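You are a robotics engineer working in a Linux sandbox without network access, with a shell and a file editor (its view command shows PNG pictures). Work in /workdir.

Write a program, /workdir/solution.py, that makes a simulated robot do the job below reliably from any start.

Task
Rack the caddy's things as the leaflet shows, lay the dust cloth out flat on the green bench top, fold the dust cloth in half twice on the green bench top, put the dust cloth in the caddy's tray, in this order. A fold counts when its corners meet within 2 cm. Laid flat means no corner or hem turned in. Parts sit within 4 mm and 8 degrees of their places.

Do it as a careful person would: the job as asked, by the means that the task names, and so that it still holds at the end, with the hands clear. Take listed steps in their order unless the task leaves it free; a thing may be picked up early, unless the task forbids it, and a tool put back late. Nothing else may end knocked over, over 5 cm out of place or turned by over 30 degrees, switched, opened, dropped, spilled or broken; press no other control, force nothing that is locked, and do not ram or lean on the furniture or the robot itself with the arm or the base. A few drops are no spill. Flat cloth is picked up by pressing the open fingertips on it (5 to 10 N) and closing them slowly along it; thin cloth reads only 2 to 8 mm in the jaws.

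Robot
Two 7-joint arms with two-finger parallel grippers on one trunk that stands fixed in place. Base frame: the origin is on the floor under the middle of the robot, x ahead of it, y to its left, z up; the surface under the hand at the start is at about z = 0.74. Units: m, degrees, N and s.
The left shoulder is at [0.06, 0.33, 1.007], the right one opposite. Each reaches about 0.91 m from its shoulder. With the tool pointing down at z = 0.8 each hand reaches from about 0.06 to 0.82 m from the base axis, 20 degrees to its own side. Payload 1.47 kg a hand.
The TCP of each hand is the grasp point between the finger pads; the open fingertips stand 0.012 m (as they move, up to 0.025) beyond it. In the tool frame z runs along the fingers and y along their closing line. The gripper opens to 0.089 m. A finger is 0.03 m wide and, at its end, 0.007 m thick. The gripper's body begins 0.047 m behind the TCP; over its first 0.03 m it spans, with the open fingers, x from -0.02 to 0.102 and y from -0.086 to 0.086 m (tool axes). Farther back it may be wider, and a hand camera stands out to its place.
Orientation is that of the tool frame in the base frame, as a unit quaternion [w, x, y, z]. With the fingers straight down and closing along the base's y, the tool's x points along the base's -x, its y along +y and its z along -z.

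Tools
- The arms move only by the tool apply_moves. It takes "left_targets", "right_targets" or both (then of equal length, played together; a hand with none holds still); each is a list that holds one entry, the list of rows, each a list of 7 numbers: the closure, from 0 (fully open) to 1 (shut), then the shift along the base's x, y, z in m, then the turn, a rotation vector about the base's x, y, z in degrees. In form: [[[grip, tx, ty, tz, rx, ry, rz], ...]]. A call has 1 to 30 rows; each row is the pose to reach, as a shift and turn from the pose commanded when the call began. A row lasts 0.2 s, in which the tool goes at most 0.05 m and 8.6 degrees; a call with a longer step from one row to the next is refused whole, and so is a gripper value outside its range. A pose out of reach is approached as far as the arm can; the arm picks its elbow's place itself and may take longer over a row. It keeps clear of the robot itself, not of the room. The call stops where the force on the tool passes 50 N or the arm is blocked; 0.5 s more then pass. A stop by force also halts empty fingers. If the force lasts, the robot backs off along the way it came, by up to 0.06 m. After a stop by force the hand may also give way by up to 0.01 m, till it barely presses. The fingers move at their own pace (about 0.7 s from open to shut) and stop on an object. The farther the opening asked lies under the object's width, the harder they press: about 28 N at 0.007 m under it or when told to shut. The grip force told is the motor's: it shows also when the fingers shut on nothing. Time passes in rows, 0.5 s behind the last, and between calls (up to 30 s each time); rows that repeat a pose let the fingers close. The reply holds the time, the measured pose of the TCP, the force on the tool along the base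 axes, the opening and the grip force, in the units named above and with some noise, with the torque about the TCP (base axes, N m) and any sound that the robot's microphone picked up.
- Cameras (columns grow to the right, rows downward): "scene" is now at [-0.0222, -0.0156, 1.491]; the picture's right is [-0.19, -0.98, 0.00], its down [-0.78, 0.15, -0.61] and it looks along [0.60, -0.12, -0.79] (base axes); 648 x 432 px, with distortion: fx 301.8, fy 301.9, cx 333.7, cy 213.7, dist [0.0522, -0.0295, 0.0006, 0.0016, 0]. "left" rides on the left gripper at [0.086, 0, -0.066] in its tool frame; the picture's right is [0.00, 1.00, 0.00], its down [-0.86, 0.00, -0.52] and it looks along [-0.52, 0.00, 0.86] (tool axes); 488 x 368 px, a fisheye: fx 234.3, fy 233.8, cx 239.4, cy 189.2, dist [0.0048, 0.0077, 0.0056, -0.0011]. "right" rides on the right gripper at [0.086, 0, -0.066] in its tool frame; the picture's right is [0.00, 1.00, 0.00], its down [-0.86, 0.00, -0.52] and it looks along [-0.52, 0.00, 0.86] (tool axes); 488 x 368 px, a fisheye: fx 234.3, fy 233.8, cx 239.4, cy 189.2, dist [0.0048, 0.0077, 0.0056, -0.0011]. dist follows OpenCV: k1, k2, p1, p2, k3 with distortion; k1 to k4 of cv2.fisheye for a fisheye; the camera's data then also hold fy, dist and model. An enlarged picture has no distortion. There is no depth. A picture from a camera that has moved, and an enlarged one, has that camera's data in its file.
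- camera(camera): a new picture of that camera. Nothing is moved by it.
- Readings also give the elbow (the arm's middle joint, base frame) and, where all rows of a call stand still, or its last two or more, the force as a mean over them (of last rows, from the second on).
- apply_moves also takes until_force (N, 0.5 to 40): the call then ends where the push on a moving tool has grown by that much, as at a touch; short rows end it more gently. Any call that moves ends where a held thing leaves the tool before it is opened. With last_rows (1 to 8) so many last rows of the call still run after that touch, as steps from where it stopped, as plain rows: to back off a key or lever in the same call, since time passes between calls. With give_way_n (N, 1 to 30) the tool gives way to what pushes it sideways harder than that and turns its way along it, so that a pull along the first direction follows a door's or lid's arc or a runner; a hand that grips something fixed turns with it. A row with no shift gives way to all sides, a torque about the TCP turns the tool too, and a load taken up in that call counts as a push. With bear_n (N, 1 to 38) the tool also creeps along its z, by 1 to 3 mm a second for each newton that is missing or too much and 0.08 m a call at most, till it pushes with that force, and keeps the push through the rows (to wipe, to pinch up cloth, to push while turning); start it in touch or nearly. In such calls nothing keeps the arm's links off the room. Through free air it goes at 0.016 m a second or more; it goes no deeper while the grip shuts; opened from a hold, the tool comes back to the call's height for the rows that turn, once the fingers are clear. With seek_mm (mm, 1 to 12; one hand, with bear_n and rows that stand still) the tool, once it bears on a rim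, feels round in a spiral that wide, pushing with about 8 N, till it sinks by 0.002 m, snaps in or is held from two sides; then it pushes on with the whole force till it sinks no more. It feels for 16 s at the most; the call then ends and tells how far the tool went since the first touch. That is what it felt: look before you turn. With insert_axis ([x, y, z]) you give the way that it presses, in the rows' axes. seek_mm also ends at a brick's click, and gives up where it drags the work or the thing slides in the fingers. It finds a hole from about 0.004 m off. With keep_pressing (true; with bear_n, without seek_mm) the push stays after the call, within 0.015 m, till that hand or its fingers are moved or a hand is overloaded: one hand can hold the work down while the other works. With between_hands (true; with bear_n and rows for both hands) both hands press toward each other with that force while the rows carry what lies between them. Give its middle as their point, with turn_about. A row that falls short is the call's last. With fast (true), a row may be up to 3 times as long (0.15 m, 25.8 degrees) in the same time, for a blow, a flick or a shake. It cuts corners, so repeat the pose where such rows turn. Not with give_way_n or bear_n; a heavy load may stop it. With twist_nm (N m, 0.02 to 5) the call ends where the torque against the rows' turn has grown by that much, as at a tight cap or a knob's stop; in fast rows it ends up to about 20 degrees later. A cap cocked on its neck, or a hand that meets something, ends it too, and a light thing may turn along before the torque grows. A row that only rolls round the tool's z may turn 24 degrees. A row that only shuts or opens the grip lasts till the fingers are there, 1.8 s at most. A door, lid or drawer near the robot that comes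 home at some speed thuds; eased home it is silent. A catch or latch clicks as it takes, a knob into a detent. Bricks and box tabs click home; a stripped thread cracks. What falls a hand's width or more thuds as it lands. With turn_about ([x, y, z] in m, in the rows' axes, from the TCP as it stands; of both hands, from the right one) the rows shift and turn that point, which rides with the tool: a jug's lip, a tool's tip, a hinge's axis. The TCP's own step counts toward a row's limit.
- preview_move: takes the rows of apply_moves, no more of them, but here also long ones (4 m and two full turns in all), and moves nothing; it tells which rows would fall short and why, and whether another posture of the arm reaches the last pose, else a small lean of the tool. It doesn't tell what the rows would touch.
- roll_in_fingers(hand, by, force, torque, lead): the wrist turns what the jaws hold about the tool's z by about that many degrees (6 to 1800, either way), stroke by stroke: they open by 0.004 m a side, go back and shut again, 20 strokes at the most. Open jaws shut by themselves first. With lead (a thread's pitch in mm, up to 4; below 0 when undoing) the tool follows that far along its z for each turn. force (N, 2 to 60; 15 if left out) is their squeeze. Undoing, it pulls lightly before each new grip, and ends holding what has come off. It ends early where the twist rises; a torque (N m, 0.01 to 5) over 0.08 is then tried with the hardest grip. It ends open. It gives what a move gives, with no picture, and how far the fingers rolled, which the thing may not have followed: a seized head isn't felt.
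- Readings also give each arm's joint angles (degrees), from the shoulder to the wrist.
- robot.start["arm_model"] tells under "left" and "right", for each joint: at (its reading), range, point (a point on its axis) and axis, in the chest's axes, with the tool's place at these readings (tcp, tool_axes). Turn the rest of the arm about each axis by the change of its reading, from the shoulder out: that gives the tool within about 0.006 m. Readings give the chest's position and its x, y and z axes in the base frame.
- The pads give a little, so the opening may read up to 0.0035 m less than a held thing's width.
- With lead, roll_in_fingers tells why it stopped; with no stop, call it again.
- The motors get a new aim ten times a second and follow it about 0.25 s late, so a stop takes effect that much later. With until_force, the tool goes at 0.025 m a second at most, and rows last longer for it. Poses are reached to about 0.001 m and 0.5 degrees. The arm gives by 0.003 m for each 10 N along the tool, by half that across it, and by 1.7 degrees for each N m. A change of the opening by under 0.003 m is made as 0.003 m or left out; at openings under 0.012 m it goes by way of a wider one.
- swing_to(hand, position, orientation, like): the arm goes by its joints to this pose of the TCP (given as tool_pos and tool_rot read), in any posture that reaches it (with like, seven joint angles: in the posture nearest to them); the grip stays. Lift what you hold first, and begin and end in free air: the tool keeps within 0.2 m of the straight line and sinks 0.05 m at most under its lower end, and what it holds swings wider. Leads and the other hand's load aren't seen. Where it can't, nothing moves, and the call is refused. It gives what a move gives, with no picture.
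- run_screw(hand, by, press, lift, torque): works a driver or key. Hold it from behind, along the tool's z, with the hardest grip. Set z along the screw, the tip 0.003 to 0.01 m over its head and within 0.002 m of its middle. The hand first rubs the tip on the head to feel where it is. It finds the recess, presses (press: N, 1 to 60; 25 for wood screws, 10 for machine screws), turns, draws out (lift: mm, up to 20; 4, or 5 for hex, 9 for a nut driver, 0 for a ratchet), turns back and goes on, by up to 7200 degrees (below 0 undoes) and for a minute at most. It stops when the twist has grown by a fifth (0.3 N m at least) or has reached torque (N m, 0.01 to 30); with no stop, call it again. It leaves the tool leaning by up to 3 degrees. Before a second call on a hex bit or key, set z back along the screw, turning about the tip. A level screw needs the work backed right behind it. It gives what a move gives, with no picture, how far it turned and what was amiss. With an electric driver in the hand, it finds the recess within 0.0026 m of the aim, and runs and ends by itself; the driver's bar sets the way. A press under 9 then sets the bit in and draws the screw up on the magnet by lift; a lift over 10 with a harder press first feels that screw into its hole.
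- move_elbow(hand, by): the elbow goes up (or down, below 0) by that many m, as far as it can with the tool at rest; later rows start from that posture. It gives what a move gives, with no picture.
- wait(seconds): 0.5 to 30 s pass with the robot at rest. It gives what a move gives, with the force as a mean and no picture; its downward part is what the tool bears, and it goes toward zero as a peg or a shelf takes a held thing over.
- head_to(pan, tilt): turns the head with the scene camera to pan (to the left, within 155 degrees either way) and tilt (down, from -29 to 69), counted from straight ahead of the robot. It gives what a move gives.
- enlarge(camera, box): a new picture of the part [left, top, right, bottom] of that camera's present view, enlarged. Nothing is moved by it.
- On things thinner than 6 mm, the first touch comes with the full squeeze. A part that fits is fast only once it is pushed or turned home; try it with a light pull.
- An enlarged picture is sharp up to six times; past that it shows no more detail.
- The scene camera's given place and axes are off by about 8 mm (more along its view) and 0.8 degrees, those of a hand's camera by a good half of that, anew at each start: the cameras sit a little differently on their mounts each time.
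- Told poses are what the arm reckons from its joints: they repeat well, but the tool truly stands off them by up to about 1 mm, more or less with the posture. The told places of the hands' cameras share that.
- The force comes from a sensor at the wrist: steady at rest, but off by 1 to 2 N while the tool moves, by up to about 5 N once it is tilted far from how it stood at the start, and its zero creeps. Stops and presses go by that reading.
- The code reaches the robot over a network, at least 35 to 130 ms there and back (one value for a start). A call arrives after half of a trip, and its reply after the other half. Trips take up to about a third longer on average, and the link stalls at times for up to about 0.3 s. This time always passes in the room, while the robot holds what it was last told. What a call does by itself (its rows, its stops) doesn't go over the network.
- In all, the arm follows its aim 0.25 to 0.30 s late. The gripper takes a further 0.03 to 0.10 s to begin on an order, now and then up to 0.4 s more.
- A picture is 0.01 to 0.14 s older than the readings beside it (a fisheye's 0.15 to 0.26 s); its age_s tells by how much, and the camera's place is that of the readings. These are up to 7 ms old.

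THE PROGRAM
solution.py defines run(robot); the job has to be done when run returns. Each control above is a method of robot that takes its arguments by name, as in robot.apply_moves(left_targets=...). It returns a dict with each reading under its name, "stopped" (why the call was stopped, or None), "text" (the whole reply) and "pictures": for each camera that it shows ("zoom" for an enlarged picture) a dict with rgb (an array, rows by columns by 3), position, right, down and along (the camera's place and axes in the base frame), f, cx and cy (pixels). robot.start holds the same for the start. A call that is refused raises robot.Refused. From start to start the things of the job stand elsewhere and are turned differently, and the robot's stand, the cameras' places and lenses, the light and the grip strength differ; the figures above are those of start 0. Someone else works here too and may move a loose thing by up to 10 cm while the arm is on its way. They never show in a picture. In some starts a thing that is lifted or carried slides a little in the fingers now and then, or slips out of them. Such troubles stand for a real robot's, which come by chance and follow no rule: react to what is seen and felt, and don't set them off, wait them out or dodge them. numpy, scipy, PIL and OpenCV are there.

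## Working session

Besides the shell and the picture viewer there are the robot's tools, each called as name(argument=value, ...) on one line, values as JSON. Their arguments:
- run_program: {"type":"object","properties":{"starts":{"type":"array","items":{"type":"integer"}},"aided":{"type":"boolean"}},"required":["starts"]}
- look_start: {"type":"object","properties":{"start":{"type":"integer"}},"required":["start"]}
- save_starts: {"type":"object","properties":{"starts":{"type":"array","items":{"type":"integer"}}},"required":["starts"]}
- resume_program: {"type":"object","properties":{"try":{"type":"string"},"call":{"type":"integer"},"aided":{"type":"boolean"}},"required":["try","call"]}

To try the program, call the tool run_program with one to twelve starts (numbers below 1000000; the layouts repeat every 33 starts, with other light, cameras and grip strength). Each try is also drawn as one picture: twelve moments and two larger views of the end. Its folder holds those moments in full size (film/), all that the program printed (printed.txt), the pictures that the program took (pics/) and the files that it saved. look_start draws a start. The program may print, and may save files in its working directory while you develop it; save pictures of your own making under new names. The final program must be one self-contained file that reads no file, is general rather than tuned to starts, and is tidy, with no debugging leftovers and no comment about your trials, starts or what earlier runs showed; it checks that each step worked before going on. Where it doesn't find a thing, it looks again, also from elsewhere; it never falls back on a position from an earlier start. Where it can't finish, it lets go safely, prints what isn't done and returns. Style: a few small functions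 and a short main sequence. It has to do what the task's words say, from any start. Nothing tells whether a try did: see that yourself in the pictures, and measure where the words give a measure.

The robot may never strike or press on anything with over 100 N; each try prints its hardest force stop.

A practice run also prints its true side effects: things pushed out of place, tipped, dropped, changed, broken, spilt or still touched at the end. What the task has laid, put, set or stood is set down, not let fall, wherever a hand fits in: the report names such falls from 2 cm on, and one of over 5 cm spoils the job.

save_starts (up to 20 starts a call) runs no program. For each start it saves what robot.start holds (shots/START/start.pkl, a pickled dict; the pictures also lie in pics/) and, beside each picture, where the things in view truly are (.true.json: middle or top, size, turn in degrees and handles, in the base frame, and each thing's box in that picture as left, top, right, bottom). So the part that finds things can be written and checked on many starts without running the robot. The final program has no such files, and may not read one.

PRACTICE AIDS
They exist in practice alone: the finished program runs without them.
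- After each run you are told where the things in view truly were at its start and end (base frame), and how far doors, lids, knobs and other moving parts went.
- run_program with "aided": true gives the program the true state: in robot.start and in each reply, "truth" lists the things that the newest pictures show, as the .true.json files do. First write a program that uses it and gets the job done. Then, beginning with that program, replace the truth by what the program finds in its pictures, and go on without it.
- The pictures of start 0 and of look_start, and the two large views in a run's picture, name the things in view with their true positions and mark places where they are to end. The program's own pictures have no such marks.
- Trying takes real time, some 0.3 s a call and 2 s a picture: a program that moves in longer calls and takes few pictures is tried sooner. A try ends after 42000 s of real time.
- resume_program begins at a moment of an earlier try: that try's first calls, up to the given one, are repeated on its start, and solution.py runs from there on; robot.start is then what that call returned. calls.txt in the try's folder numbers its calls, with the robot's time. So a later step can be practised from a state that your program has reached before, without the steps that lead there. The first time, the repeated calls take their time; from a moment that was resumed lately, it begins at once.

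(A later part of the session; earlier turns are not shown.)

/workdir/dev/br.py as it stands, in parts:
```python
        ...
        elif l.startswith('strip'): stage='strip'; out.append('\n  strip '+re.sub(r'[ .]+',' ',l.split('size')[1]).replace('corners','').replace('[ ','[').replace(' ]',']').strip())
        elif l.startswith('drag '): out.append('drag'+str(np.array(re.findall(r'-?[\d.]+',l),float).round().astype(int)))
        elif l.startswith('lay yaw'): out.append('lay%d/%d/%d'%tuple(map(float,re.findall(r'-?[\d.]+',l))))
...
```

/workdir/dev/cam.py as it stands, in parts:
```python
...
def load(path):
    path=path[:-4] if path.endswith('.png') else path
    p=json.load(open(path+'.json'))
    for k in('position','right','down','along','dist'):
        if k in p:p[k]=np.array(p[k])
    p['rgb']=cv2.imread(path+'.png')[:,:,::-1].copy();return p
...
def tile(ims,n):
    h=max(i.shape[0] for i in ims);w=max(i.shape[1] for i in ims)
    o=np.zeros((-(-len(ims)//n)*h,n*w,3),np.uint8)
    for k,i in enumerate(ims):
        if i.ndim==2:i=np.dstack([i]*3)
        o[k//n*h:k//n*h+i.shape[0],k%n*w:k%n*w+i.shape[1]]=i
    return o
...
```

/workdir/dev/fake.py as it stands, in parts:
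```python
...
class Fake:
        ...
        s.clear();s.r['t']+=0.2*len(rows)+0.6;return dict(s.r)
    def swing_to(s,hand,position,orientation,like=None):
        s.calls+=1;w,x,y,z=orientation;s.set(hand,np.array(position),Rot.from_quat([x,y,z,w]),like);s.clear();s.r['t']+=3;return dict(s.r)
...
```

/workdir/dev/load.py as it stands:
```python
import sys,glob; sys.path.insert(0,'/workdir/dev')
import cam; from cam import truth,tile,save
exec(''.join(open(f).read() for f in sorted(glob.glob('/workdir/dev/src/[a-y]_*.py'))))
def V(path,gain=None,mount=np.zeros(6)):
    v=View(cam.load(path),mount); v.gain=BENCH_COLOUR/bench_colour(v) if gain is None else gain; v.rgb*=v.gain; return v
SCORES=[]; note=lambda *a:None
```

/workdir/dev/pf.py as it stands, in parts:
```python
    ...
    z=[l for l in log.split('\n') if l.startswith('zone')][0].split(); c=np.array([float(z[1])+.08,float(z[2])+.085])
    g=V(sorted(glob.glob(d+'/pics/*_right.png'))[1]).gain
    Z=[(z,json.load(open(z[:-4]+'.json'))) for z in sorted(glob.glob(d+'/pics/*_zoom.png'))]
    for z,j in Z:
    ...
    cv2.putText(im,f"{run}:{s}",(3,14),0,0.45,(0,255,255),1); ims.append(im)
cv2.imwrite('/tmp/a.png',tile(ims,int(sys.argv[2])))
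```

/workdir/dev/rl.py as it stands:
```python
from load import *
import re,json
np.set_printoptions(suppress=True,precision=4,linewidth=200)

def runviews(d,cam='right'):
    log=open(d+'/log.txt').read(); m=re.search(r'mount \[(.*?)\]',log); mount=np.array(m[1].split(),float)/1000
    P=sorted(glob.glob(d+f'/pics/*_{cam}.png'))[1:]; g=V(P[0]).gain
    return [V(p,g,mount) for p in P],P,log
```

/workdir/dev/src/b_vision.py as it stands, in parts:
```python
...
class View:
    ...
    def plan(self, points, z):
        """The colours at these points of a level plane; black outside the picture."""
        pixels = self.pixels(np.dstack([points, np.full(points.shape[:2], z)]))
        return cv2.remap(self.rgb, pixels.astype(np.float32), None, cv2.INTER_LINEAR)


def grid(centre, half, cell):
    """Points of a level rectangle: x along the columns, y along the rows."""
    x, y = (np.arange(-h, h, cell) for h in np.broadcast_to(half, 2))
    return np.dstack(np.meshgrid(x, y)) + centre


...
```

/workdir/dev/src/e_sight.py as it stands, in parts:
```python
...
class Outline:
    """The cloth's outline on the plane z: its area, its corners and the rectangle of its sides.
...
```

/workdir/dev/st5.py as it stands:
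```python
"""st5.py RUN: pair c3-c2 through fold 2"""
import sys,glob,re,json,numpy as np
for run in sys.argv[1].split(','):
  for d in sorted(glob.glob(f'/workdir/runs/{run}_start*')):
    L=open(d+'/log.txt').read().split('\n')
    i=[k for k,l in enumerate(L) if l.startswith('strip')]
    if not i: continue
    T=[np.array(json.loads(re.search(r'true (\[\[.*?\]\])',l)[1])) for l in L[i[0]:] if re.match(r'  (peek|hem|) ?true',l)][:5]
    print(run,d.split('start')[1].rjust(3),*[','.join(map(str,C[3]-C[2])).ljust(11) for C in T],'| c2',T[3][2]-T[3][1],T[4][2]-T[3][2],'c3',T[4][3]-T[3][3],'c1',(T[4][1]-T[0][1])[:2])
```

run_program(starts=[70,15,21,24,25,27,31,51,46,17,22,30], aided=true)

```text
start 70: the program ran to its end; ended at 495 s after 250 calls; force stops 0; side effects: none; picture: runs/028_start70/film.png
truly, at the start (base frame, m): blue tester pot middle [0.593, -0.114, 0.774], turned -105.0 degrees; green tester pot middle [0.734, -0.152, 0.774], turned -105.0 degrees; red tester pot middle [0.695, -0.293, 0.774], turned -105.0 degrees; roller sleeve middle [0.625, -0.274, 0.796], turned 165.0 degrees; roller sleeve middle [0.554, -0.255, 0.796], turned 165.0 degrees; yellow edging tape middle [0.683, -0.214, 0.758], turned 165.0 degrees; purple edging tape middle [0.605, -0.193, 0.758], turned 165.0 degrees; sanding sponge middle [0.663, -0.133, 0.783], turned 75.0 degrees; dust cloth middle [0.607, 0.275, 0.757], its own corners [[0.651, 0.425, 0.745], [0.471, 0.315, 0.745], [0.547, 0.126, 0.755], [0.746, 0.238, 0.745]], 43% lying open; green bench top top [0.721, -0.02, 0.74], turned -90.0 degrees; caddy's tray top [0.644, -0.204, 0.746], turned 165.0 degrees; paint caddy middle [0.629, -0.259, 0.775], turned 165.0 degrees; cloth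 tray middle [0.608, 0.273, 0.748], turned -60.0 degrees
truly, at the end (base frame, m): blue tester pot middle [0.672, -0.372, 0.774], turned -18.0 degrees; green tester pot middle [0.604, -0.353, 0.774], turned -31.0 degrees; red tester pot middle [0.535, -0.333, 0.774], turned -65.0 degrees; roller sleeve middle [0.503, -0.381, 0.816], turned 165.0 degrees; roller sleeve middle [0.674, -0.43, 0.816], turned 161.0 degrees; yellow edging tape middle [0.623, -0.417, 0.778], turned 140.0 degrees; purple edging tape middle [0.622, -0.417, 0.802], turned 162.0 degrees; sanding sponge middle [0.561, -0.399, 0.783], turned 164.0 degrees; dust cloth middle [0.64, -0.199, 0.758], its own corners [[0.581, -0.113, 0.747], [0.58, -0.12, 0.749], [0.585, -0.116, 0.749], [0.595, -0.108, 0.752]], 24% lying open; green bench top top [0.721, -0.02, 0.74], turned -90.0 degrees; caddy's tray top [0.644, -0.21, 0.746], turned 164.0 degrees

start 15: the program ran to its end; ended at 478 s after 247 calls; force stops 0; side effects: none; picture: runs/028_start15/film.png
truly, at the start (base frame, m): blue tester pot middle [0.752, -0.393, 0.774], turned -179.0 degrees; green tester pot middle [0.754, -0.539, 0.774], turned -179.0 degrees; red tester pot middle [0.608, -0.541, 0.774], turned -179.0 degrees; roller sleeve middle [0.607, -0.468, 0.796], turned 91.0 degrees; roller sleeve middle [0.606, -0.395, 0.796], turned 91.0 degrees; yellow edging tape middle [0.681, -0.507, 0.758], turned 91.0 degrees; purple edging tape middle [0.68, -0.427, 0.758], turned 91.0 degrees; sanding sponge middle [0.753, -0.466, 0.783], turned 1.0 degrees; dust cloth middle [0.623, 0.201, 0.757], its own corners [[0.721, 0.323, 0.745], [0.512, 0.29, 0.745], [0.511, 0.086, 0.755], [0.737, 0.114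, 0.745]], 43% lying open; green bench top top [0.771, -0.12, 0.74], turned -90.0 degrees; caddy's tray top [0.68, -0.467, 0.746], turned 91.0 degrees; cloth tray middle [0.623, 0.199, 0.748], turned -82.0 degrees
truly, at the end (base frame, m): blue tester pot middle [0.523, -0.536, 0.774], turned -93.0 degrees; green tester pot middle [0.525, -0.463, 0.774], turned -103.0 degrees; red tester pot middle [0.527, -0.393, 0.774], turned -133.0 degrees; roller sleeve middle [0.473, -0.373, 0.816], turned 83.0 degrees; roller sleeve middle [0.467, -0.552, 0.816], turned 85.0 degrees; yellow edging tape middle [0.468, -0.498, 0.778], turned 66.0 degrees; purple edging tape middle [0.468, -0.498, 0.802], turned 82.0 degrees; sanding sponge middle [0.471, -0.433, 0.783], turned -91.0 degrees; dust cloth middle [0.687, -0.463, 0.759], its own corners [[0.763, -0.391, 0.757], [0.75, -0.39, 0.754], [0.752, -0.391, 0.756], [0.755, -0.392, 0.761]], 21% lying open; green bench top top [0.771, -0.12, 0.74], turned -90.0 degrees; caddy's tray top [0.673, -0.468, 0.746], turned 89.0 degrees

start 21: the program ran to its end; ended at 425 s after 229 calls; force stops 0; side effects: none; picture: runs/028_start21/film.png
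truly, at the start (base frame, m): blue tester pot middle [0.635, -0.641, 0.774], turned 32.0 degrees; green tester pot middle [0.556, -0.518, 0.774], turned 32.0 degrees; red tester pot middle [0.68, -0.44, 0.774], turned 32.0 degrees; roller sleeve middle [0.719, -0.501, 0.796], turned -58.0 degrees; roller sleeve middle [0.758, -0.563, 0.796], turned -58.0 degrees; yellow edging tape middle [0.636, -0.506, 0.758], turned -58.0 degrees; purple edging tape middle [0.679, -0.574, 0.758], turned -58.0 degrees; sanding sponge middle [0.595, -0.579, 0.783], turned -148.0 degrees; dust cloth middle [0.609, 0.321, 0.757], its own corners [[0.723, 0.427, 0.745], [0.513, 0.425, 0.745], [0.482, 0.224, 0.755], [0.71, 0.219, 0.745]], 42% lying open; green bench top top [0.771, -0.02, 0.74], turned -90.0 degrees; caddy's tray top [0.657, -0.54, 0.746], turned -58.0 degrees
truly, at the end (base frame, m): blue tester pot middle [0.591, -0.4, 0.774], turned -49.0 degrees; green tester pot middle [0.63, -0.461, 0.774], turned -43.0 degrees; red tester pot middle [0.669, -0.522, 0.774], turned 6.0 degrees; roller sleeve middle [0.627, -0.355, 0.816], turned -50.0 degrees; roller sleeve middle [0.724, -0.506, 0.816], turned -49.0 degrees; yellow edging tape middle [0.658, -0.401, 0.778], turned -1.0 degrees; purple edging tape middle [0.658, -0.401, 0.802], turned -45.0 degrees; sanding sponge middle [0.694, -0.456, 0.783], turned -58.0 degrees; dust cloth middle [0.534, 0.056, 0.746], its own corners [[0.461, 0.143, 0.741], [0.458, 0.134, 0.743], [0.46, 0.13, 0.749], [0.467, 0.135, 0.749]], 25% lying open; green bench top top [0.771, -0.02, 0.74], turned -90.0 degrees; caddy's tray top [0.504, -0.54, 0.746], turned -58.0 degrees

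start 24: the program ran to its end; ended at 480 s after 245 calls; force stops 0; side effects: none; picture: runs/028_start24/film.png
truly, at the start (base frame, m): blue tester pot middle [0.62, -0.74, 0.774], turned 59.0 degrees; green tester pot middle [0.495, -0.665, 0.774], turned 59.0 degrees; red tester pot middle [0.57, -0.54, 0.774], turned 59.0 degrees; roller sleeve middle [0.632, -0.577, 0.796], turned -31.0 degrees; roller sleeve middle [0.695, -0.615, 0.796], turned -31.0 degrees; yellow edging tape middle [0.56, -0.619, 0.758], turned -31.0 degrees; purple edging tape middle [0.629, -0.661, 0.758], turned -31.0 degrees; sanding sponge middle [0.557, -0.703, 0.783], turned -121.0 degrees; dust cloth middle [0.733, 0.254, 0.757], its own corners [[0.849, 0.359, 0.745], [0.639, 0.36, 0.745], [0.605, 0.159, 0.755], [0.833, 0.15, 0.745]], 42% lying open; green bench top top [0.771, -0.12, 0.74], turned -90.0 degrees; caddy's tray top [0.595, -0.64, 0.746], turned -31.0 degrees; paint caddy middle [0.624, -0.591, 0.775], turned -31.0 degrees
truly, at the end (base frame, m): blue tester pot middle [0.605, -0.474, 0.774], turned -25.0 degrees; green tester pot middle [0.667, -0.511, 0.774], turned -18.0 degrees; red tester pot middle [0.729, -0.547, 0.774], turned 35.0 degrees; roller sleeve middle [0.617, -0.417, 0.816], turned -29.0 degrees; roller sleeve middle [0.773, -0.507, 0.816], turned -29.0 degrees; yellow edging tape middle [0.664, -0.443, 0.778], turned 15.0 degrees; purple edging tape middle [0.664, -0.444, 0.802], turned -10.0 degrees; sanding sponge middle [0.722, -0.475, 0.783], turned -30.0 degrees; dust cloth middle [0.604, -0.624, 0.757], its own corners [[0.566, -0.53, 0.747], [0.561, -0.538, 0.75], [0.561, -0.533, 0.751], [0.57, -0.524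, 0.747]], 24% lying open; green bench top top [0.771, -0.12, 0.74], turned -90.0 degrees; caddy's tray top [0.595, -0.639, 0.746], turned -30.0 degrees

start 25: the program ran to its end; ended at 359 s after 208 calls; force stops 0; side effects: none; picture: runs/028_start25/film.png
truly, at the start (base frame, m): blue tester pot middle [0.608, -0.199, 0.774], turned -99.0 degrees; green tester pot middle [0.753, -0.222, 0.774], turned -99.0 degrees; red tester pot middle [0.73, -0.366, 0.774], turned -99.0 degrees; roller sleeve middle [0.658, -0.355, 0.796], turned 171.0 degrees; roller sleeve middle [0.586, -0.343, 0.796], turned 171.0 degrees; yellow edging tape middle [0.709, -0.289, 0.758], turned 171.0 degrees; purple edging tape middle [0.629, -0.276, 0.758], turned 171.0 degrees; sanding sponge middle [0.68, -0.21, 0.783], turned 81.0 degrees; dust cloth middle [0.714, 0.413, 0.757], its own corners [[0.841, 0.505, 0.745], [0.631, 0.528, 0.745], [0.577, 0.331, 0.755], [0.802, 0.299, 0.745]], 43% lying open; green bench top top [0.821, 0.03, 0.74], turned -90.0 degrees; caddy's tray top [0.669, -0.282, 0.746], turned 171.0 degrees; paint caddy middle [0.66, -0.339, 0.775], turned 171.0 degrees
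truly, at the end (base frame, m): blue tester pot middle [0.698, -1.023, 0.774], turned -10.0 degrees; green tester pot middle [0.624, -1.012, 0.774], turned -15.0 degrees; red tester pot middle [0.553, -1.001, 0.774], turned -45.0 degrees; roller sleeve middle [0.528, -1.054, 0.816], turned 169.0 degrees; roller sleeve middle [0.706, -1.081, 0.816], turned 172.0 degrees; yellow edging tape middle [0.652, -1.073, 0.778], turned 135.0 degrees; purple edging tape middle [0.652, -1.073, 0.802], turned 156.0 degrees; sanding sponge middle [0.587, -1.063, 0.783], turned -9.0 degrees; dust cloth middle [0.714, 0.413, 0.757], its own corners [[0.841, 0.505, 0.745], [0.631, 0.528, 0.745], [0.577, 0.331, 0.755], [0.802, 0.299, 0.745]], 43% lying open; green bench top top [0.821, 0.03, 0.74], turned -90.0 degrees; caddy's tray top [0.648, -0.868, 0.746], turned 171.0 degrees

start 27: the program ran to its end; ended at 488 s after 246 calls; force stops 0; side effects: none; picture: runs/028_start27/film.png
truly, at the start (base frame, m): blue tester pot middle [0.552, -0.232, 0.774], turned -120.0 degrees; green tester pot middle [0.679, -0.304, 0.774], turned -120.0 degrees; red tester pot middle [0.607, -0.431, 0.774], turned -120.0 degrees; roller sleeve middle [0.543, -0.395, 0.796], turned 150.0 degrees; roller sleeve middle [0.48, -0.359, 0.796], turned 150.0 degrees; yellow edging tape middle [0.614, -0.351, 0.758], turned 150.0 degrees; purple edging tape middle [0.544, -0.311, 0.758], turned 150.0 degrees; sanding sponge middle [0.615, -0.268, 0.783], turned 60.0 degrees; dust cloth middle [0.653, 0.314, 0.757], its own corners [[0.779, 0.406, 0.745], [0.569, 0.428, 0.745], [0.516, 0.231, 0.755], [0.742, 0.2, 0.745]], 43% lying open; green bench top top [0.671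, -0.02, 0.74], turned -90.0 degrees; caddy's tray top [0.579, -0.331, 0.746], turned 150.0 degrees; paint caddy middle [0.551, -0.381, 0.775], turned 150.0 degrees
truly, at the end (base frame, m): blue tester pot middle [0.571, -0.498, 0.774], turned -31.0 degrees; green tester pot middle [0.509, -0.461, 0.774], turned -36.0 degrees; red tester pot middle [0.447, -0.427, 0.774], turned -70.0 degrees; roller sleeve middle [0.404, -0.466, 0.816], turned 151.0 degrees; roller sleeve middle [0.56, -0.555, 0.816], turned 151.0 degrees; yellow edging tape middle [0.513, -0.529, 0.778], turned 124.0 degrees; purple edging tape middle [0.513, -0.529, 0.802], turned 146.0 degrees; sanding sponge middle [0.456, -0.497, 0.783], turned -30.0 degrees; dust cloth middle [0.569, -0.303, 0.757], its own corners [[0.524, -0.21, 0.75], [0.523, -0.216, 0.751], [0.534, -0.21, 0.749], [0.545, -0.208, 0.751]], 22% lying open; green bench top top [0.671, -0.02, 0.74], turned -90.0 degrees; caddy's tray top [0.582, -0.333, 0.746], turned 150.0 degrees

start 31: the program ran to its end; ended at 536 s after 265 calls; force stops 0; side effects: none; picture: runs/028_start31/film.png
truly, at the start (base frame, m): blue tester pot middle [0.532, -0.046, 0.774], turned -59.0 degrees; green tester pot middle [0.657, 0.03, 0.774], turned -59.0 degrees; red tester pot middle [0.733, -0.095, 0.774], turned -59.0 degrees; roller sleeve middle [0.67, -0.133, 0.796], turned -149.0 degrees; roller sleeve middle [0.608, -0.171, 0.796], turned -149.0 degrees; yellow edging tape middle [0.667, -0.049, 0.758], turned -149.0 degrees; purple edging tape middle [0.598, -0.091, 0.758], turned -149.0 degrees; sanding sponge middle [0.595, -0.008, 0.783], turned 121.0 degrees; dust cloth middle [0.641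, 0.324, 0.757], its own corners [[0.728, 0.453, 0.745], [0.523, 0.403, 0.745], [0.54, 0.2, 0.755], [0.763, 0.247, 0.745]], 43% lying open; green bench top top [0.771, 0.03, 0.74], turned -90.0 degrees; caddy's tray top [0.632, -0.07, 0.746], turned -149.0 degrees; cloth tray middle [0.642, 0.322, 0.748], turned -77.0 degrees
truly, at the end (base frame, m): blue tester pot middle [0.78, -0.164, 0.774], turned 27.0 degrees; green tester pot middle [0.72, -0.204, 0.774], turned 19.0 degrees; red tester pot middle [0.66, -0.243, 0.774], turned -19.0 degrees; roller sleeve middle [0.677, -0.299, 0.816], turned -144.0 degrees; roller sleeve middle [0.826, -0.199, 0.816], turned -154.0 degrees; yellow edging tape middle [0.781, -0.23, 0.778], turned 173.0 degrees; purple edging tape middle [0.781, -0.23, 0.802], turned -174.0 degrees; sanding sponge middle [0.727, -0.268, 0.783], turned 34.0 degrees; dust cloth middle [0.645, -0.075, 0.754], its own corners [[0.677, 0.033, 0.747], [0.667, 0.028, 0.749], [0.661, 0.032, 0.749], [0.656, 0.027, 0.752]], 25% lying open; green bench top top [0.771, 0.03, 0.74], turned -90.0 degrees; caddy's tray top [0.637, -0.081, 0.746], turned -146.0 degrees

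start 51: the program ran to its end; ended at 431 s after 234 calls; force stops 0; side effects: none; picture: runs/028_start51/film.png
truly, at the start (base frame, m): blue tester pot middle [0.545, -0.002, 0.774], turned -88.0 degrees; green tester pot middle [0.69, 0.004, 0.774], turned -88.0 degrees; red tester pot middle [0.697, -0.142, 0.774], turned -88.0 degrees; roller sleeve middle [0.624, -0.145, 0.796], turned -178.0 degrees; roller sleeve middle [0.551, -0.148, 0.796], turned -178.0 degrees; yellow edging tape middle [0.661, -0.07, 0.758], turned -178.0 degrees; purple edging tape middle [0.581, -0.074, 0.758], turned -178.0 degrees; sanding sponge middle [0.618, 0.001, 0.783], turned 92.0 degrees; dust cloth middle [0.691, 0.281, 0.757], its own corners [[0.827, 0.359, 0.745], [0.621, 0.404, 0.745], [0.546, 0.215, 0.755], [0.766, 0.158, 0.745]], 42% lying open; green bench top top [0.821, 0.03, 0.74], turned -90.0 degrees; caddy's tray top [0.621, -0.072, 0.746], turned -178.0 degrees; paint caddy middle [0.623, -0.129, 0.775], turned -178.0 degrees; cloth tray middle [0.691, 0.279, 0.748], turned -104.0 degrees
truly, at the end (base frame, m): blue tester pot middle [0.682, -0.994, 0.774], turned 3.0 degrees; green tester pot middle [0.61, -0.999, 0.774], turned -1.0 degrees; red tester pot middle [0.536, -1.004, 0.774], turned -29.0 degrees; roller sleeve middle [0.523, -1.062, 0.816], turned -178.0 degrees; roller sleeve middle [0.703, -1.049, 0.816], turned -178.0 degrees; yellow edging tape middle [0.649, -1.053, 0.778], turned 147.0 degrees; purple edging tape middle [0.648, -1.054, 0.802], turned 173.0 degrees; sanding sponge middle [0.584, -1.057, 0.783], turned 4.0 degrees; dust cloth middle [0.569, -0.537, 0.756], its own corners [[0.538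, -0.374, 0.75], [0.545, -0.383, 0.749], [0.534, -0.66, 0.744], [0.552, -0.667, 0.741]], 25% lying open; green bench top top [0.821, 0.03, 0.74], turned -90.0 degrees; caddy's tray top [0.599, -0.854, 0.746], turned -176.0 degrees

start 46: the program ran to its end; ended at 350 s after 209 calls; force stops 0; side effects: none; picture: runs/028_start46/film.png
truly, at the start (base frame, m): blue tester pot middle [0.576, -0.315, 0.774], turned -71.0 degrees; green tester pot middle [0.714, -0.267, 0.774], turned -71.0 degrees; red tester pot middle [0.762, -0.405, 0.774], turned -71.0 degrees; roller sleeve middle [0.693, -0.429, 0.796], turned -161.0 degrees; roller sleeve middle [0.624, -0.453, 0.796], turned -161.0 degrees; yellow edging tape middle [0.707, -0.347, 0.758], turned -161.0 degrees; purple edging tape middle [0.631, -0.373, 0.758], turned -161.0 degrees; sanding sponge middle [0.645, -0.291, 0.783], turned 109.0 degrees; dust cloth middle [0.717, 0.252, 0.757], its own corners [[0.839, 0.349, 0.745], [0.629, 0.363, 0.745], [0.583, 0.165, 0.755], [0.81, 0.142, 0.745]], 43% lying open; green bench top top [0.821, -0.02, 0.74], turned -90.0 degrees; caddy's tray top [0.669, -0.36, 0.746], turned -161.0 degrees; paint caddy middle [0.688, -0.414, 0.775], turned -161.0 degrees
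truly, at the end (base frame, m): blue tester pot middle [0.684, -0.993, 0.774], turned 19.0 degrees; green tester pot middle [0.616, -1.018, 0.774], turned 16.0 degrees; red tester pot middle [0.547, -1.045, 0.774], turned -15.0 degrees; roller sleeve middle [0.72, -1.039, 0.816], turned -157.0 degrees; roller sleeve middle [0.551, -1.103, 0.816], turned -158.0 degrees; yellow edging tape middle [0.67, -1.059, 0.778], turned 171.0 degrees; purple edging tape middle [0.669, -1.059, 0.802], turned -165.0 degrees; sanding sponge middle [0.609, -1.081, 0.783], turned 21.0 degrees; dust cloth middle [0.717, 0.252, 0.757], its own corners [[0.839, 0.349, 0.745], [0.629, 0.363, 0.745], [0.583, 0.165, 0.755], [0.81, 0.142, 0.745]], 43% lying open; green bench top top [0.821, -0.02, 0.74], turned -90.0 degrees; caddy's tray top [0.563, -0.882, 0.746], turned -159.0 degrees
  return _methods._mean(a, axis=axis, dtype=dtype,
  ret = ret.dtype.type(ret / rcount)

start 17: the program ran to its end; ended at 535 s after 286 calls; force stops 0; side effects: none; picture: runs/028_start17/film.png
truly, at the start (base frame, m): blue tester pot middle [0.702, -0.507, 0.774], turned 85.0 degrees; green tester pot middle [0.557, -0.494, 0.774], turned 85.0 degrees; red tester pot middle [0.57, -0.349, 0.774], turned 85.0 degrees; roller sleeve middle [0.642, -0.355, 0.796], turned -5.0 degrees; roller sleeve middle [0.715, -0.362, 0.796], turned -5.0 degrees; yellow edging tape middle [0.596, -0.424, 0.758], turned -5.0 degrees; purple edging tape middle [0.676, -0.431, 0.758], turned -5.0 degrees; sanding sponge middle [0.629, -0.5, 0.783], turned -95.0 degrees; dust cloth middle [0.727, 0.343, 0.757], its own corners [[0.842, 0.449, 0.745], [0.632, 0.448, 0.745], [0.6, 0.247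, 0.755], [0.827, 0.24, 0.745]], 43% lying open; green bench top top [0.821, -0.02, 0.74], turned -90.0 degrees; caddy's tray top [0.636, -0.428, 0.746], turned -5.0 degrees; paint caddy middle [0.641, -0.371, 0.775], turned -5.0 degrees
truly, at the end (base frame, m): blue tester pot middle [0.58, -0.278, 0.774], turned -7.0 degrees; green tester pot middle [0.652, -0.286, 0.774], turned 0.0 degrees; red tester pot middle [0.723, -0.294, 0.774], turned 59.0 degrees; roller sleeve middle [0.568, -0.22, 0.816], turned -7.0 degrees; roller sleeve middle [0.747, -0.241, 0.816], turned -7.0 degrees; yellow edging tape middle [0.623, -0.226, 0.778], turned 47.0 degrees; purple edging tape middle [0.623, -0.225, 0.802], turned 7.0 degrees; sanding sponge middle [0.688, -0.232, 0.783], turned -6.0 degrees; dust cloth middle [0.628, -0.422, 0.756], its own corners [[0.563, -0.342, 0.747], [0.561, -0.35, 0.749], [0.562, -0.344, 0.748], [0.566, -0.336, 0.75]], 24% lying open; green bench top top [0.821, -0.02, 0.74], turned -90.0 degrees; caddy's tray top [0.634, -0.431, 0.746], turned -7.0 degrees

start 22: the program ran to its end; ended at 491 s after 260 calls; force stops 0; side effects: none; picture: runs/028_start22/film.png
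truly, at the start (base frame, m): blue tester pot middle [0.574, -0.645, 0.774], turned 54.0 degrees; green tester pot middle [0.455, -0.56, 0.774], turned 54.0 degrees; red tester pot middle [0.54, -0.441, 0.774], turned 54.0 degrees; roller sleeve middle [0.6, -0.484, 0.796], turned -36.0 degrees; roller sleeve middle [0.659, -0.526, 0.796], turned -36.0 degrees; yellow edging tape middle [0.524, -0.52, 0.758], turned -36.0 degrees; purple edging tape middle [0.59, -0.566, 0.758], turned -36.0 degrees; sanding sponge middle [0.514, -0.602, 0.783], turned -126.0 degrees; dust cloth middle [0.645, 0.242, 0.757], its own corners [[0.751, 0.356, 0.745], [0.541, 0.339, 0.745], [0.525, 0.135, 0.755], [0.753, 0.147, 0.745]], 43% lying open; green bench top top [0.771, -0.02, 0.74], turned -90.0 degrees; caddy's tray top [0.557, -0.543, 0.746], turned -36.0 degrees; paint caddy middle [0.59, -0.497, 0.775], turned -36.0 degrees; cloth tray middle [0.645, 0.24, 0.748], turned -86.0 degrees
truly, at the end (base frame, m): blue tester pot middle [0.586, -0.389, 0.774], turned -38.0 degrees; green tester pot middle [0.645, -0.432, 0.774], turned -29.0 degrees; red tester pot middle [0.702, -0.475, 0.774], turned -48.0 degrees; roller sleeve middle [0.606, -0.333, 0.816], turned -37.0 degrees; roller sleeve middle [0.75, -0.441, 0.816], turned -37.0 degrees; yellow edging tape middle [0.649, -0.365, 0.778], turned 12.0 degrees; purple edging tape middle [0.651, -0.366, 0.802], turned -23.0 degrees; sanding sponge middle [0.701, -0.405, 0.783], turned -37.0 degrees; dust cloth middle [0.552, -0.535, 0.757], its own corners [[0.543, -0.434, 0.747], [0.543, -0.44, 0.749], [0.544, -0.434, 0.75], [0.543, -0.444, 0.753]], 23% lying open; green bench top top [0.771, -0.02, 0.74], turned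 -90.0 degrees; caddy's tray top [0.557, -0.549, 0.746], turned -37.0 degrees

start 30: the program ran to its end; ended at 500 s after 255 calls; force stops 0; side effects: none; picture: runs/028_start30/film.png
truly, at the start (base frame, m): blue tester pot middle [0.819, -0.494, 0.774], turned 131.0 degrees; green tester pot middle [0.709, -0.59, 0.774], turned 131.0 degrees; red tester pot middle [0.613, -0.48, 0.774], turned 131.0 degrees; roller sleeve middle [0.667, -0.432, 0.796], turned 41.0 degrees; roller sleeve middle [0.722, -0.384, 0.796], turned 41.0 degrees; yellow edging tape middle [0.685, -0.513, 0.758], turned 41.0 degrees; purple edging tape middle [0.746, -0.46, 0.758], turned 41.0 degrees; sanding sponge middle [0.764, -0.542, 0.783], turned -49.0 degrees; dust cloth middle [0.573, 0.283, 0.757], its own corners [[0.652, 0.417, 0.745], [0.451, 0.356, 0.745], [0.479, 0.154, 0.755], [0.698, 0.213, 0.745]], 43% lying open; green bench top top [0.671, 0.03, 0.74], turned -90.0 degrees; caddy's tray top [0.716, -0.487, 0.746], turned 41.0 degrees; paint caddy middle [0.678, -0.444, 0.775], turned 41.0 degrees
truly, at the end (base frame, m): blue tester pot middle [0.562, -0.419, 0.774], turned 45.0 degrees; green tester pot middle [0.617, -0.373, 0.774], turned 54.0 degrees; red tester pot middle [0.672, -0.326, 0.774], turned 106.0 degrees; roller sleeve middle [0.514, -0.389, 0.816], turned 39.0 degrees; roller sleeve middle [0.65, -0.272, 0.816], turned 42.0 degrees; yellow edging tape middle [0.554, -0.354, 0.778], turned 93.0 degrees; purple edging tape middle [0.554, -0.354, 0.802], turned 64.0 degrees; sanding sponge middle [0.603, -0.31, 0.783], turned -140.0 degrees; dust cloth middle [0.706, -0.484, 0.757], its own corners [[0.606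, -0.472, 0.747], [0.61, -0.478, 0.751], [0.608, -0.487, 0.758], [0.609, -0.478, 0.756]], 21% lying open; green bench top top [0.671, 0.03, 0.74], turned -90.0 degrees; caddy's tray top [0.713, -0.485, 0.746], turned 40.0 degrees
```

```bash
cd /workdir/dev; ./py br.py 028 | cut -c1-260; cat ../runs/028_start25/printed.txt | tail -3
```

```text
== 15(15) 0 take8 lay d85 d14 
  strip [163 330]  [23 72] [-28 -304] [16,58 3,11 | -25,-272 0,3] 
  F[14,58: 3,10 -2,-5 4,0]=18 166x155 P[-20,55: 2,10 -2,-4 4,3]=15 169x155 I[79,-73: -1,-13 -1,-2 -2,-5]=13 o.21 H=13 o.21
== 17(17) 0 take10 ~ !LOST t=40.3 r:[0.619, -0.2197, 0.8384] [-20.0, 0.0, 0.0] F[0.0, 0.0, 0 ~ !LOST t=115.2 r:[0.6863, -0.2273, 0.8913] [-5.0, 0.0, 0.0] F[-0.2, 0.1, lay d87 d13 d12 
  strip [159 328]  [7 190] [-33 -180] [12,180 3,11 | -27,-151 -1,2] 
  F[7,177: 2,11 -2,2 4,11]=13 167x160 P[-24,173: 2,11 -2,3 3,13]=14 169x160 I[-82,71: 1,9 0,7 4,14]=15 o.24 H=15 o.24
== 21(21) 0 take8 lay d81 d14 
  strip [164 335]  [13 136] [-29 -230] [11,132 3,8 | -24,-200 1,0] !FAILED in call swing_to was refused: it found no way there; nothing mo !Stopped, because swing_to was refused: it found no way there; nothing  !NOTE set down H=15 o.25
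== 22(22) 0 take8 ~ lay d77 d12 
  strip [161 328]  [15 91] [-36 -279] [11,82 0,9 | -26,-252 2,3] 
  F[8,83: 0,10 -3,6 7,5]=10 169x150 P[-21,87: 0,9 -1,6 6,1]=12 171x149 I[-76,78: -5,6 -3,5 2,-3]=13 o.23 H=12 o.23
== 24(24) 0 take8 lay d79 d12 
  strip [166 334]  [24 125] [-9 -233] [13,130 3,7 | -27,-202 1,0] 
  F[10,128: 2,7 -5,-4 2,6]=14 165x159 P[-20,125: 2,7 -5,-2 2,10]=14 168x160 I[-79,69: 0,10 -3,4 0,16]=16 o.23 H=17 o.24
== 25(25) 0 take8 ~ !NOTE set down !NOTE set down !NOTE set down !FAILED in spread_cloth the cloth would not lie flat !Stopped, because the cloth would not lie flat. Not done: lay the cloth !NOTE set down H=316 o.43
== 27(27) 0 take8 lay d83 d11 
  strip [164 333]  [15 172] [-21 -192] [10,171 4,8 | -30,-164 3,4] 
  F[8,170: 3,9 -3,1 7,6]=13 165x158 P[-25,167: 3,10 -3,3 6,10]=14 166x159 I[108,-71: 3,-7 -6,-12 -15,-18]=23 o.23 H=23 o.22
== 30(30) 0 take8 lay d78 d11 
  strip [164 332]  [20 126] [-37 -245] [12,118 4,10 | -30,-213 2,3] 
  F[15,127: 5,10 -9,-10 0,-3]=25 171x162 P[-13,126: 4,10 -10,-10 -2,-3]=25 174x161 I[-75,73: 1,7 -7,-6 -1,0]=19 o.21 H=19 o.21
== 31(31) 0 take8 lay d83 d12 
  strip [166 336]  [18 190] [-34 -187] [14,179 2,10 | -30,-153 1,3] 
  F[13,183: 2,9 -8,-4 -4,-8]=19 173x163 P[-12,180: 1,10 -8,-3 -5,-8]=20 173x163 I[-73,-73: -11,0 2,-7 11,-5]=24 o.24 !NOTE WRONG purple tape 0.0391 H=22 o.25
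== 46(13) 0 take8 !NOTE set down !NOTE set down !NOTE set down !FAILED in spread_cloth the cloth would not lie flat !Stopped, because the cloth would not lie flat. Not done: lay the cloth !NOTE set down H=315 o.43
== 51(18) 0 take8 !FAILED in pinch the fingers felt nothing under them !NOTE set down !FAILED in pinch the fingers felt nothing under them !NOTE set down lay d246 !NOTE set down !FAILED in spread_cloth the cloth would not lie flat !Stopped, because the cloth w
== 70(4) 0 take8 lay d88 d13 
  strip [164 331]  [16 83] [-35 -285] [8,76 0,8 | -32,-256 3,1] 
  F[3,75: 0,8 0,2 10,11]=16 164x158 P[-22,74: -1,8 -1,2 8,13]=16 165x159 I[80,-70: 1,-7 -4,-5 -11,-14]=18 o.23 H=19 o.24
```

```bash
cd /workdir/dev; tail -12 ../runs/028_start21/log.txt | cut -c1-230; tail -8 ../runs/028_start21/calls.txt | cut -c1-330; cat st5.py | head -3; ./py st5.py 027 | cut -c1-250
```

```text
   true [[262, 123, 1], [-13, 113, -69], [-17, -213, -67], [260, -218, 1]] top 0.746 open 0.83 spread 437
seen t 353.3 c [176. -59.] size [333. 330.] yaw 0.2 area 0.958 dent 14
   true [[347, 121, 1], [4, 111, 1], [10, -222, 1], [350, -217, 1]] top 0.745 open 1.0 spread 481
FLAT
pinched t=367.0 l:[0.6273, 0.0914, 0.7646] [-90.0, -0.0, 0.0] F[-0.1, -0.5, -0.9] T[0.07, -0.04, -0.02] w0.0023 g27.8 r:[0.6292, -0.1978, 0.7661] [90.0, -0.0, -0.0] F[-0.4, 0.4, 0.0] T[-0.06, -0.07, -0.01] w0.0023 g27.4 
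strip [ 0.0674 -0.0476 -9.9165] size [164. 335.] corners [ 13. 136.] [ -29. -230.]
  peek true [[14, 140, 1], [11, 132, 3], [-24, -200, -4], [-23, -200, -5]] top 0.769 open 0.51 spread 342
hem t=397.6 l:[0.4514, -0.181, 0.7476] [90.0, 51.0, -0.0] F[2.2, -0.2, 7.1] T[0.09, -0.34, 0.02] w0.0029 g27.6 
FAILED in call swing_to was refused: it found no way there; nothing moved
Stopped, because swing_to was refused: it found no way there; nothing moved. Not done: fold it twice, put it in the tray, slide the caddy back.
NOTE set down
HOME t 425.2 true [[-602, 325, -5], [-596, 318, -3], [-592, 318, 3], [-592, 326, 3]] top 0.769 open 0.25 spread 15
221 413.6 s apply_moves
222 414.7 s apply_moves
223 416.0 s apply_moves
224 417.0 s apply_moves
225 418.8 s apply_moves
226 421.2 s swing_to
227 425.2 s swing_to
228 425.3 s camera
"""st5.py RUN: pair c3-c2 through fold 2"""
import sys,glob,re,json,numpy as np
for run in sys.argv[1].split(','):
027 108 -2,5,-3     3,5,-3      1,-1,-4     3,-1,-2     4,1,2       | c2 [15 -7 36] [-22   4 -34] c3 [-21   6 -30] c1 [-2  5]
027 109 3,6,-3      4,6,-5      3,-1,-6     5,-1,-4     9,2,2       | c2 [10 -6 41] [-22   7 -40] c3 [-18  10 -34] c1 [-3  2]
027 111 1,4,-4      2,4,-3      1,-1,-3     3,1,-2      6,-1,3      | c2 [ 9 -6 41] [-20  10 -40] c3 [-17   8 -35] c1 [-3  1]
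027 131 1,0,-2      2,0,-5      6,-2,-2     5,6,-3      9,10,-2     | c2 [ 14 -10  40] [-22   8 -34] c3 [-18  12 -33] c1 [-5 -1]
027   2 3,4,-3      4,3,-6      4,-2,-4     6,3,-5      11,0,3      | c2 [ 9 -8 39] [-19   4 -39] c3 [-14   1 -31] c1 [ 0 -1]
027  41 1,3,-2      3,2,-4      3,-1,-3     4,2,-2      5,1,3       | c2 [13 -9 41] [-34   9 -37] c3 [-33   8 -32] c1 [-11   0]
027  44 0,2,-2      2,0,-4      5,-2,-3     5,4,-3      9,8,1       | c2 [14 -2 37] [-18   5 -34] c3 [-14   9 -30] c1 [-4  0]
027  66 0,3,-2      2,3,-4      2,-1,-4     3,0,-2      9,6,-1      | c2 [20 -4 35] [-18   5 -31] c3 [-12  11 -30] c1 [-3 -1]
027  67 0,2,-2      2,1,-4      3,-1,-3     4,3,-3      4,6,2       | c2 [15  2 36] [-20   0 -34] c3 [-20   3 -29] c1 [-1  0]
027  69 -1,2,-3     1,1,-2      2,-1,-1     3,3,-1      6,10,-3     | c2 [13 -6 37] [-17   3 -29] c3 [-14  10 -31] c1 [-5 -1]
027  72 3,4,-4      3,5,-4      2,-1,-4     4,0,-3      8,-3,2      | c2 [14 -4 39] [-22   6 -38] c3 [-18   3 -33] c1 [-3  3]
```

```bash
cd /workdir/dev; cat > l.py <<'E'
from rl import *
ims=[]
for s in (27,30,31,70,15,22):
    d=f'/workdir/runs/028_start{s}'; log=open(d+'/log.txt').read()
    mount=np.array(re.search(r'mount \[(.*?)\]',log)[1].split(),float)/1000
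    g=V(sorted(glob.glob(d+'/pics/*_right.png'))[1]).gain
    Z=sorted(glob.glob(d+'/pics/*_zoom.png'))
    for z in (Z[-4],Z[-1]):
        j=json.load(open(z[:-4]+'.json')); v=V(z,g,mount); c=np.array(j['position'][:2])+np.array(j['along'][:2])/-j['along'][2]*(j['position'][2]-.74)*.6
        c=Outline(v,c,.2,.745).centre if z==Z[-4] else np.array(re.findall(r'-?[\d.]+',[l for l in log[:log.index('INTRAY')].split('\n') if l.startswith('survey')][-1].split('[')[1])[:2],float)
        im=v.plan(grid(c,.135,.0006),.748); im=((im-30)*1.5).clip(0,255).astype(np.uint8)[...,::-1].transpose(1,0,2)[::-1,::-1].copy()
        cv2.putText(im,f"{s}",(3,14),0,0.5,(0,255,255),1); ims.append(im)
cv2.imwrite('/tmp/a.png',tile(ims,4))
E
./py l.py
```

```text
(no output)
```

View /tmp/a.png

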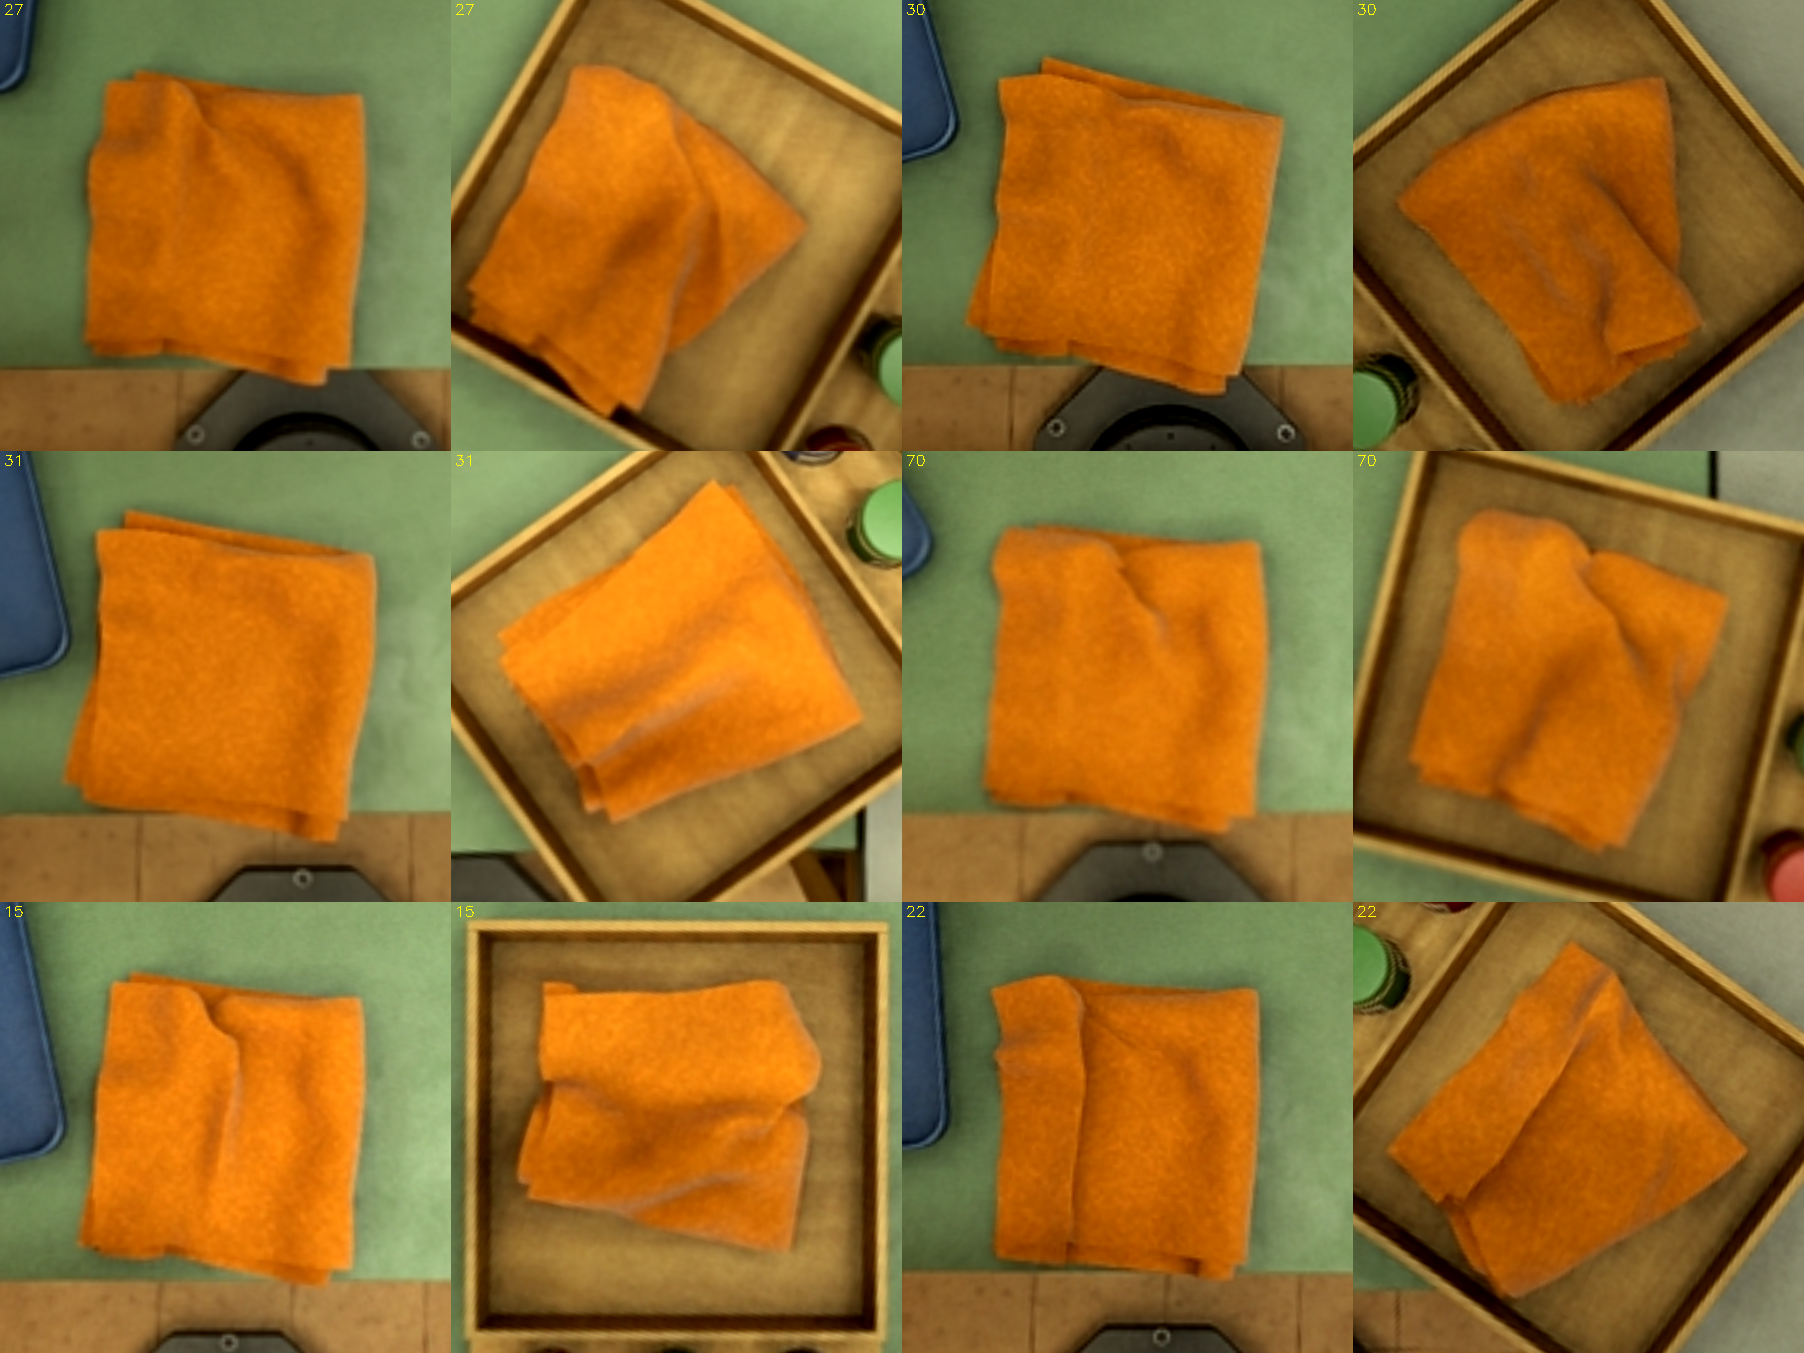

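```bash
cd /workdir/dev; cat > l.py <<'E'
from rl import *
ims=[]
for s in (111,72,109):
    d=f'/workdir/runs/027_start{s}'
    Z=[(z,json.load(open(z[:-4]+'.json'))) for z in sorted(glob.glob(d+'/pics/*_zoom.png'))]
    Z=[z for z,j in Z if j['position'][2]>1.3]
    for z in Z[:3]:
        im=cv2.resize(cv2.imread(z),(600,400)); cv2.putText(im,str(s),(3,14),0,.5,(0,255,255),1); ims.append(im)
cv2.imwrite('/tmp/a.png',tile(ims,3))
E
./py l.py
```

```text
(no output)
```

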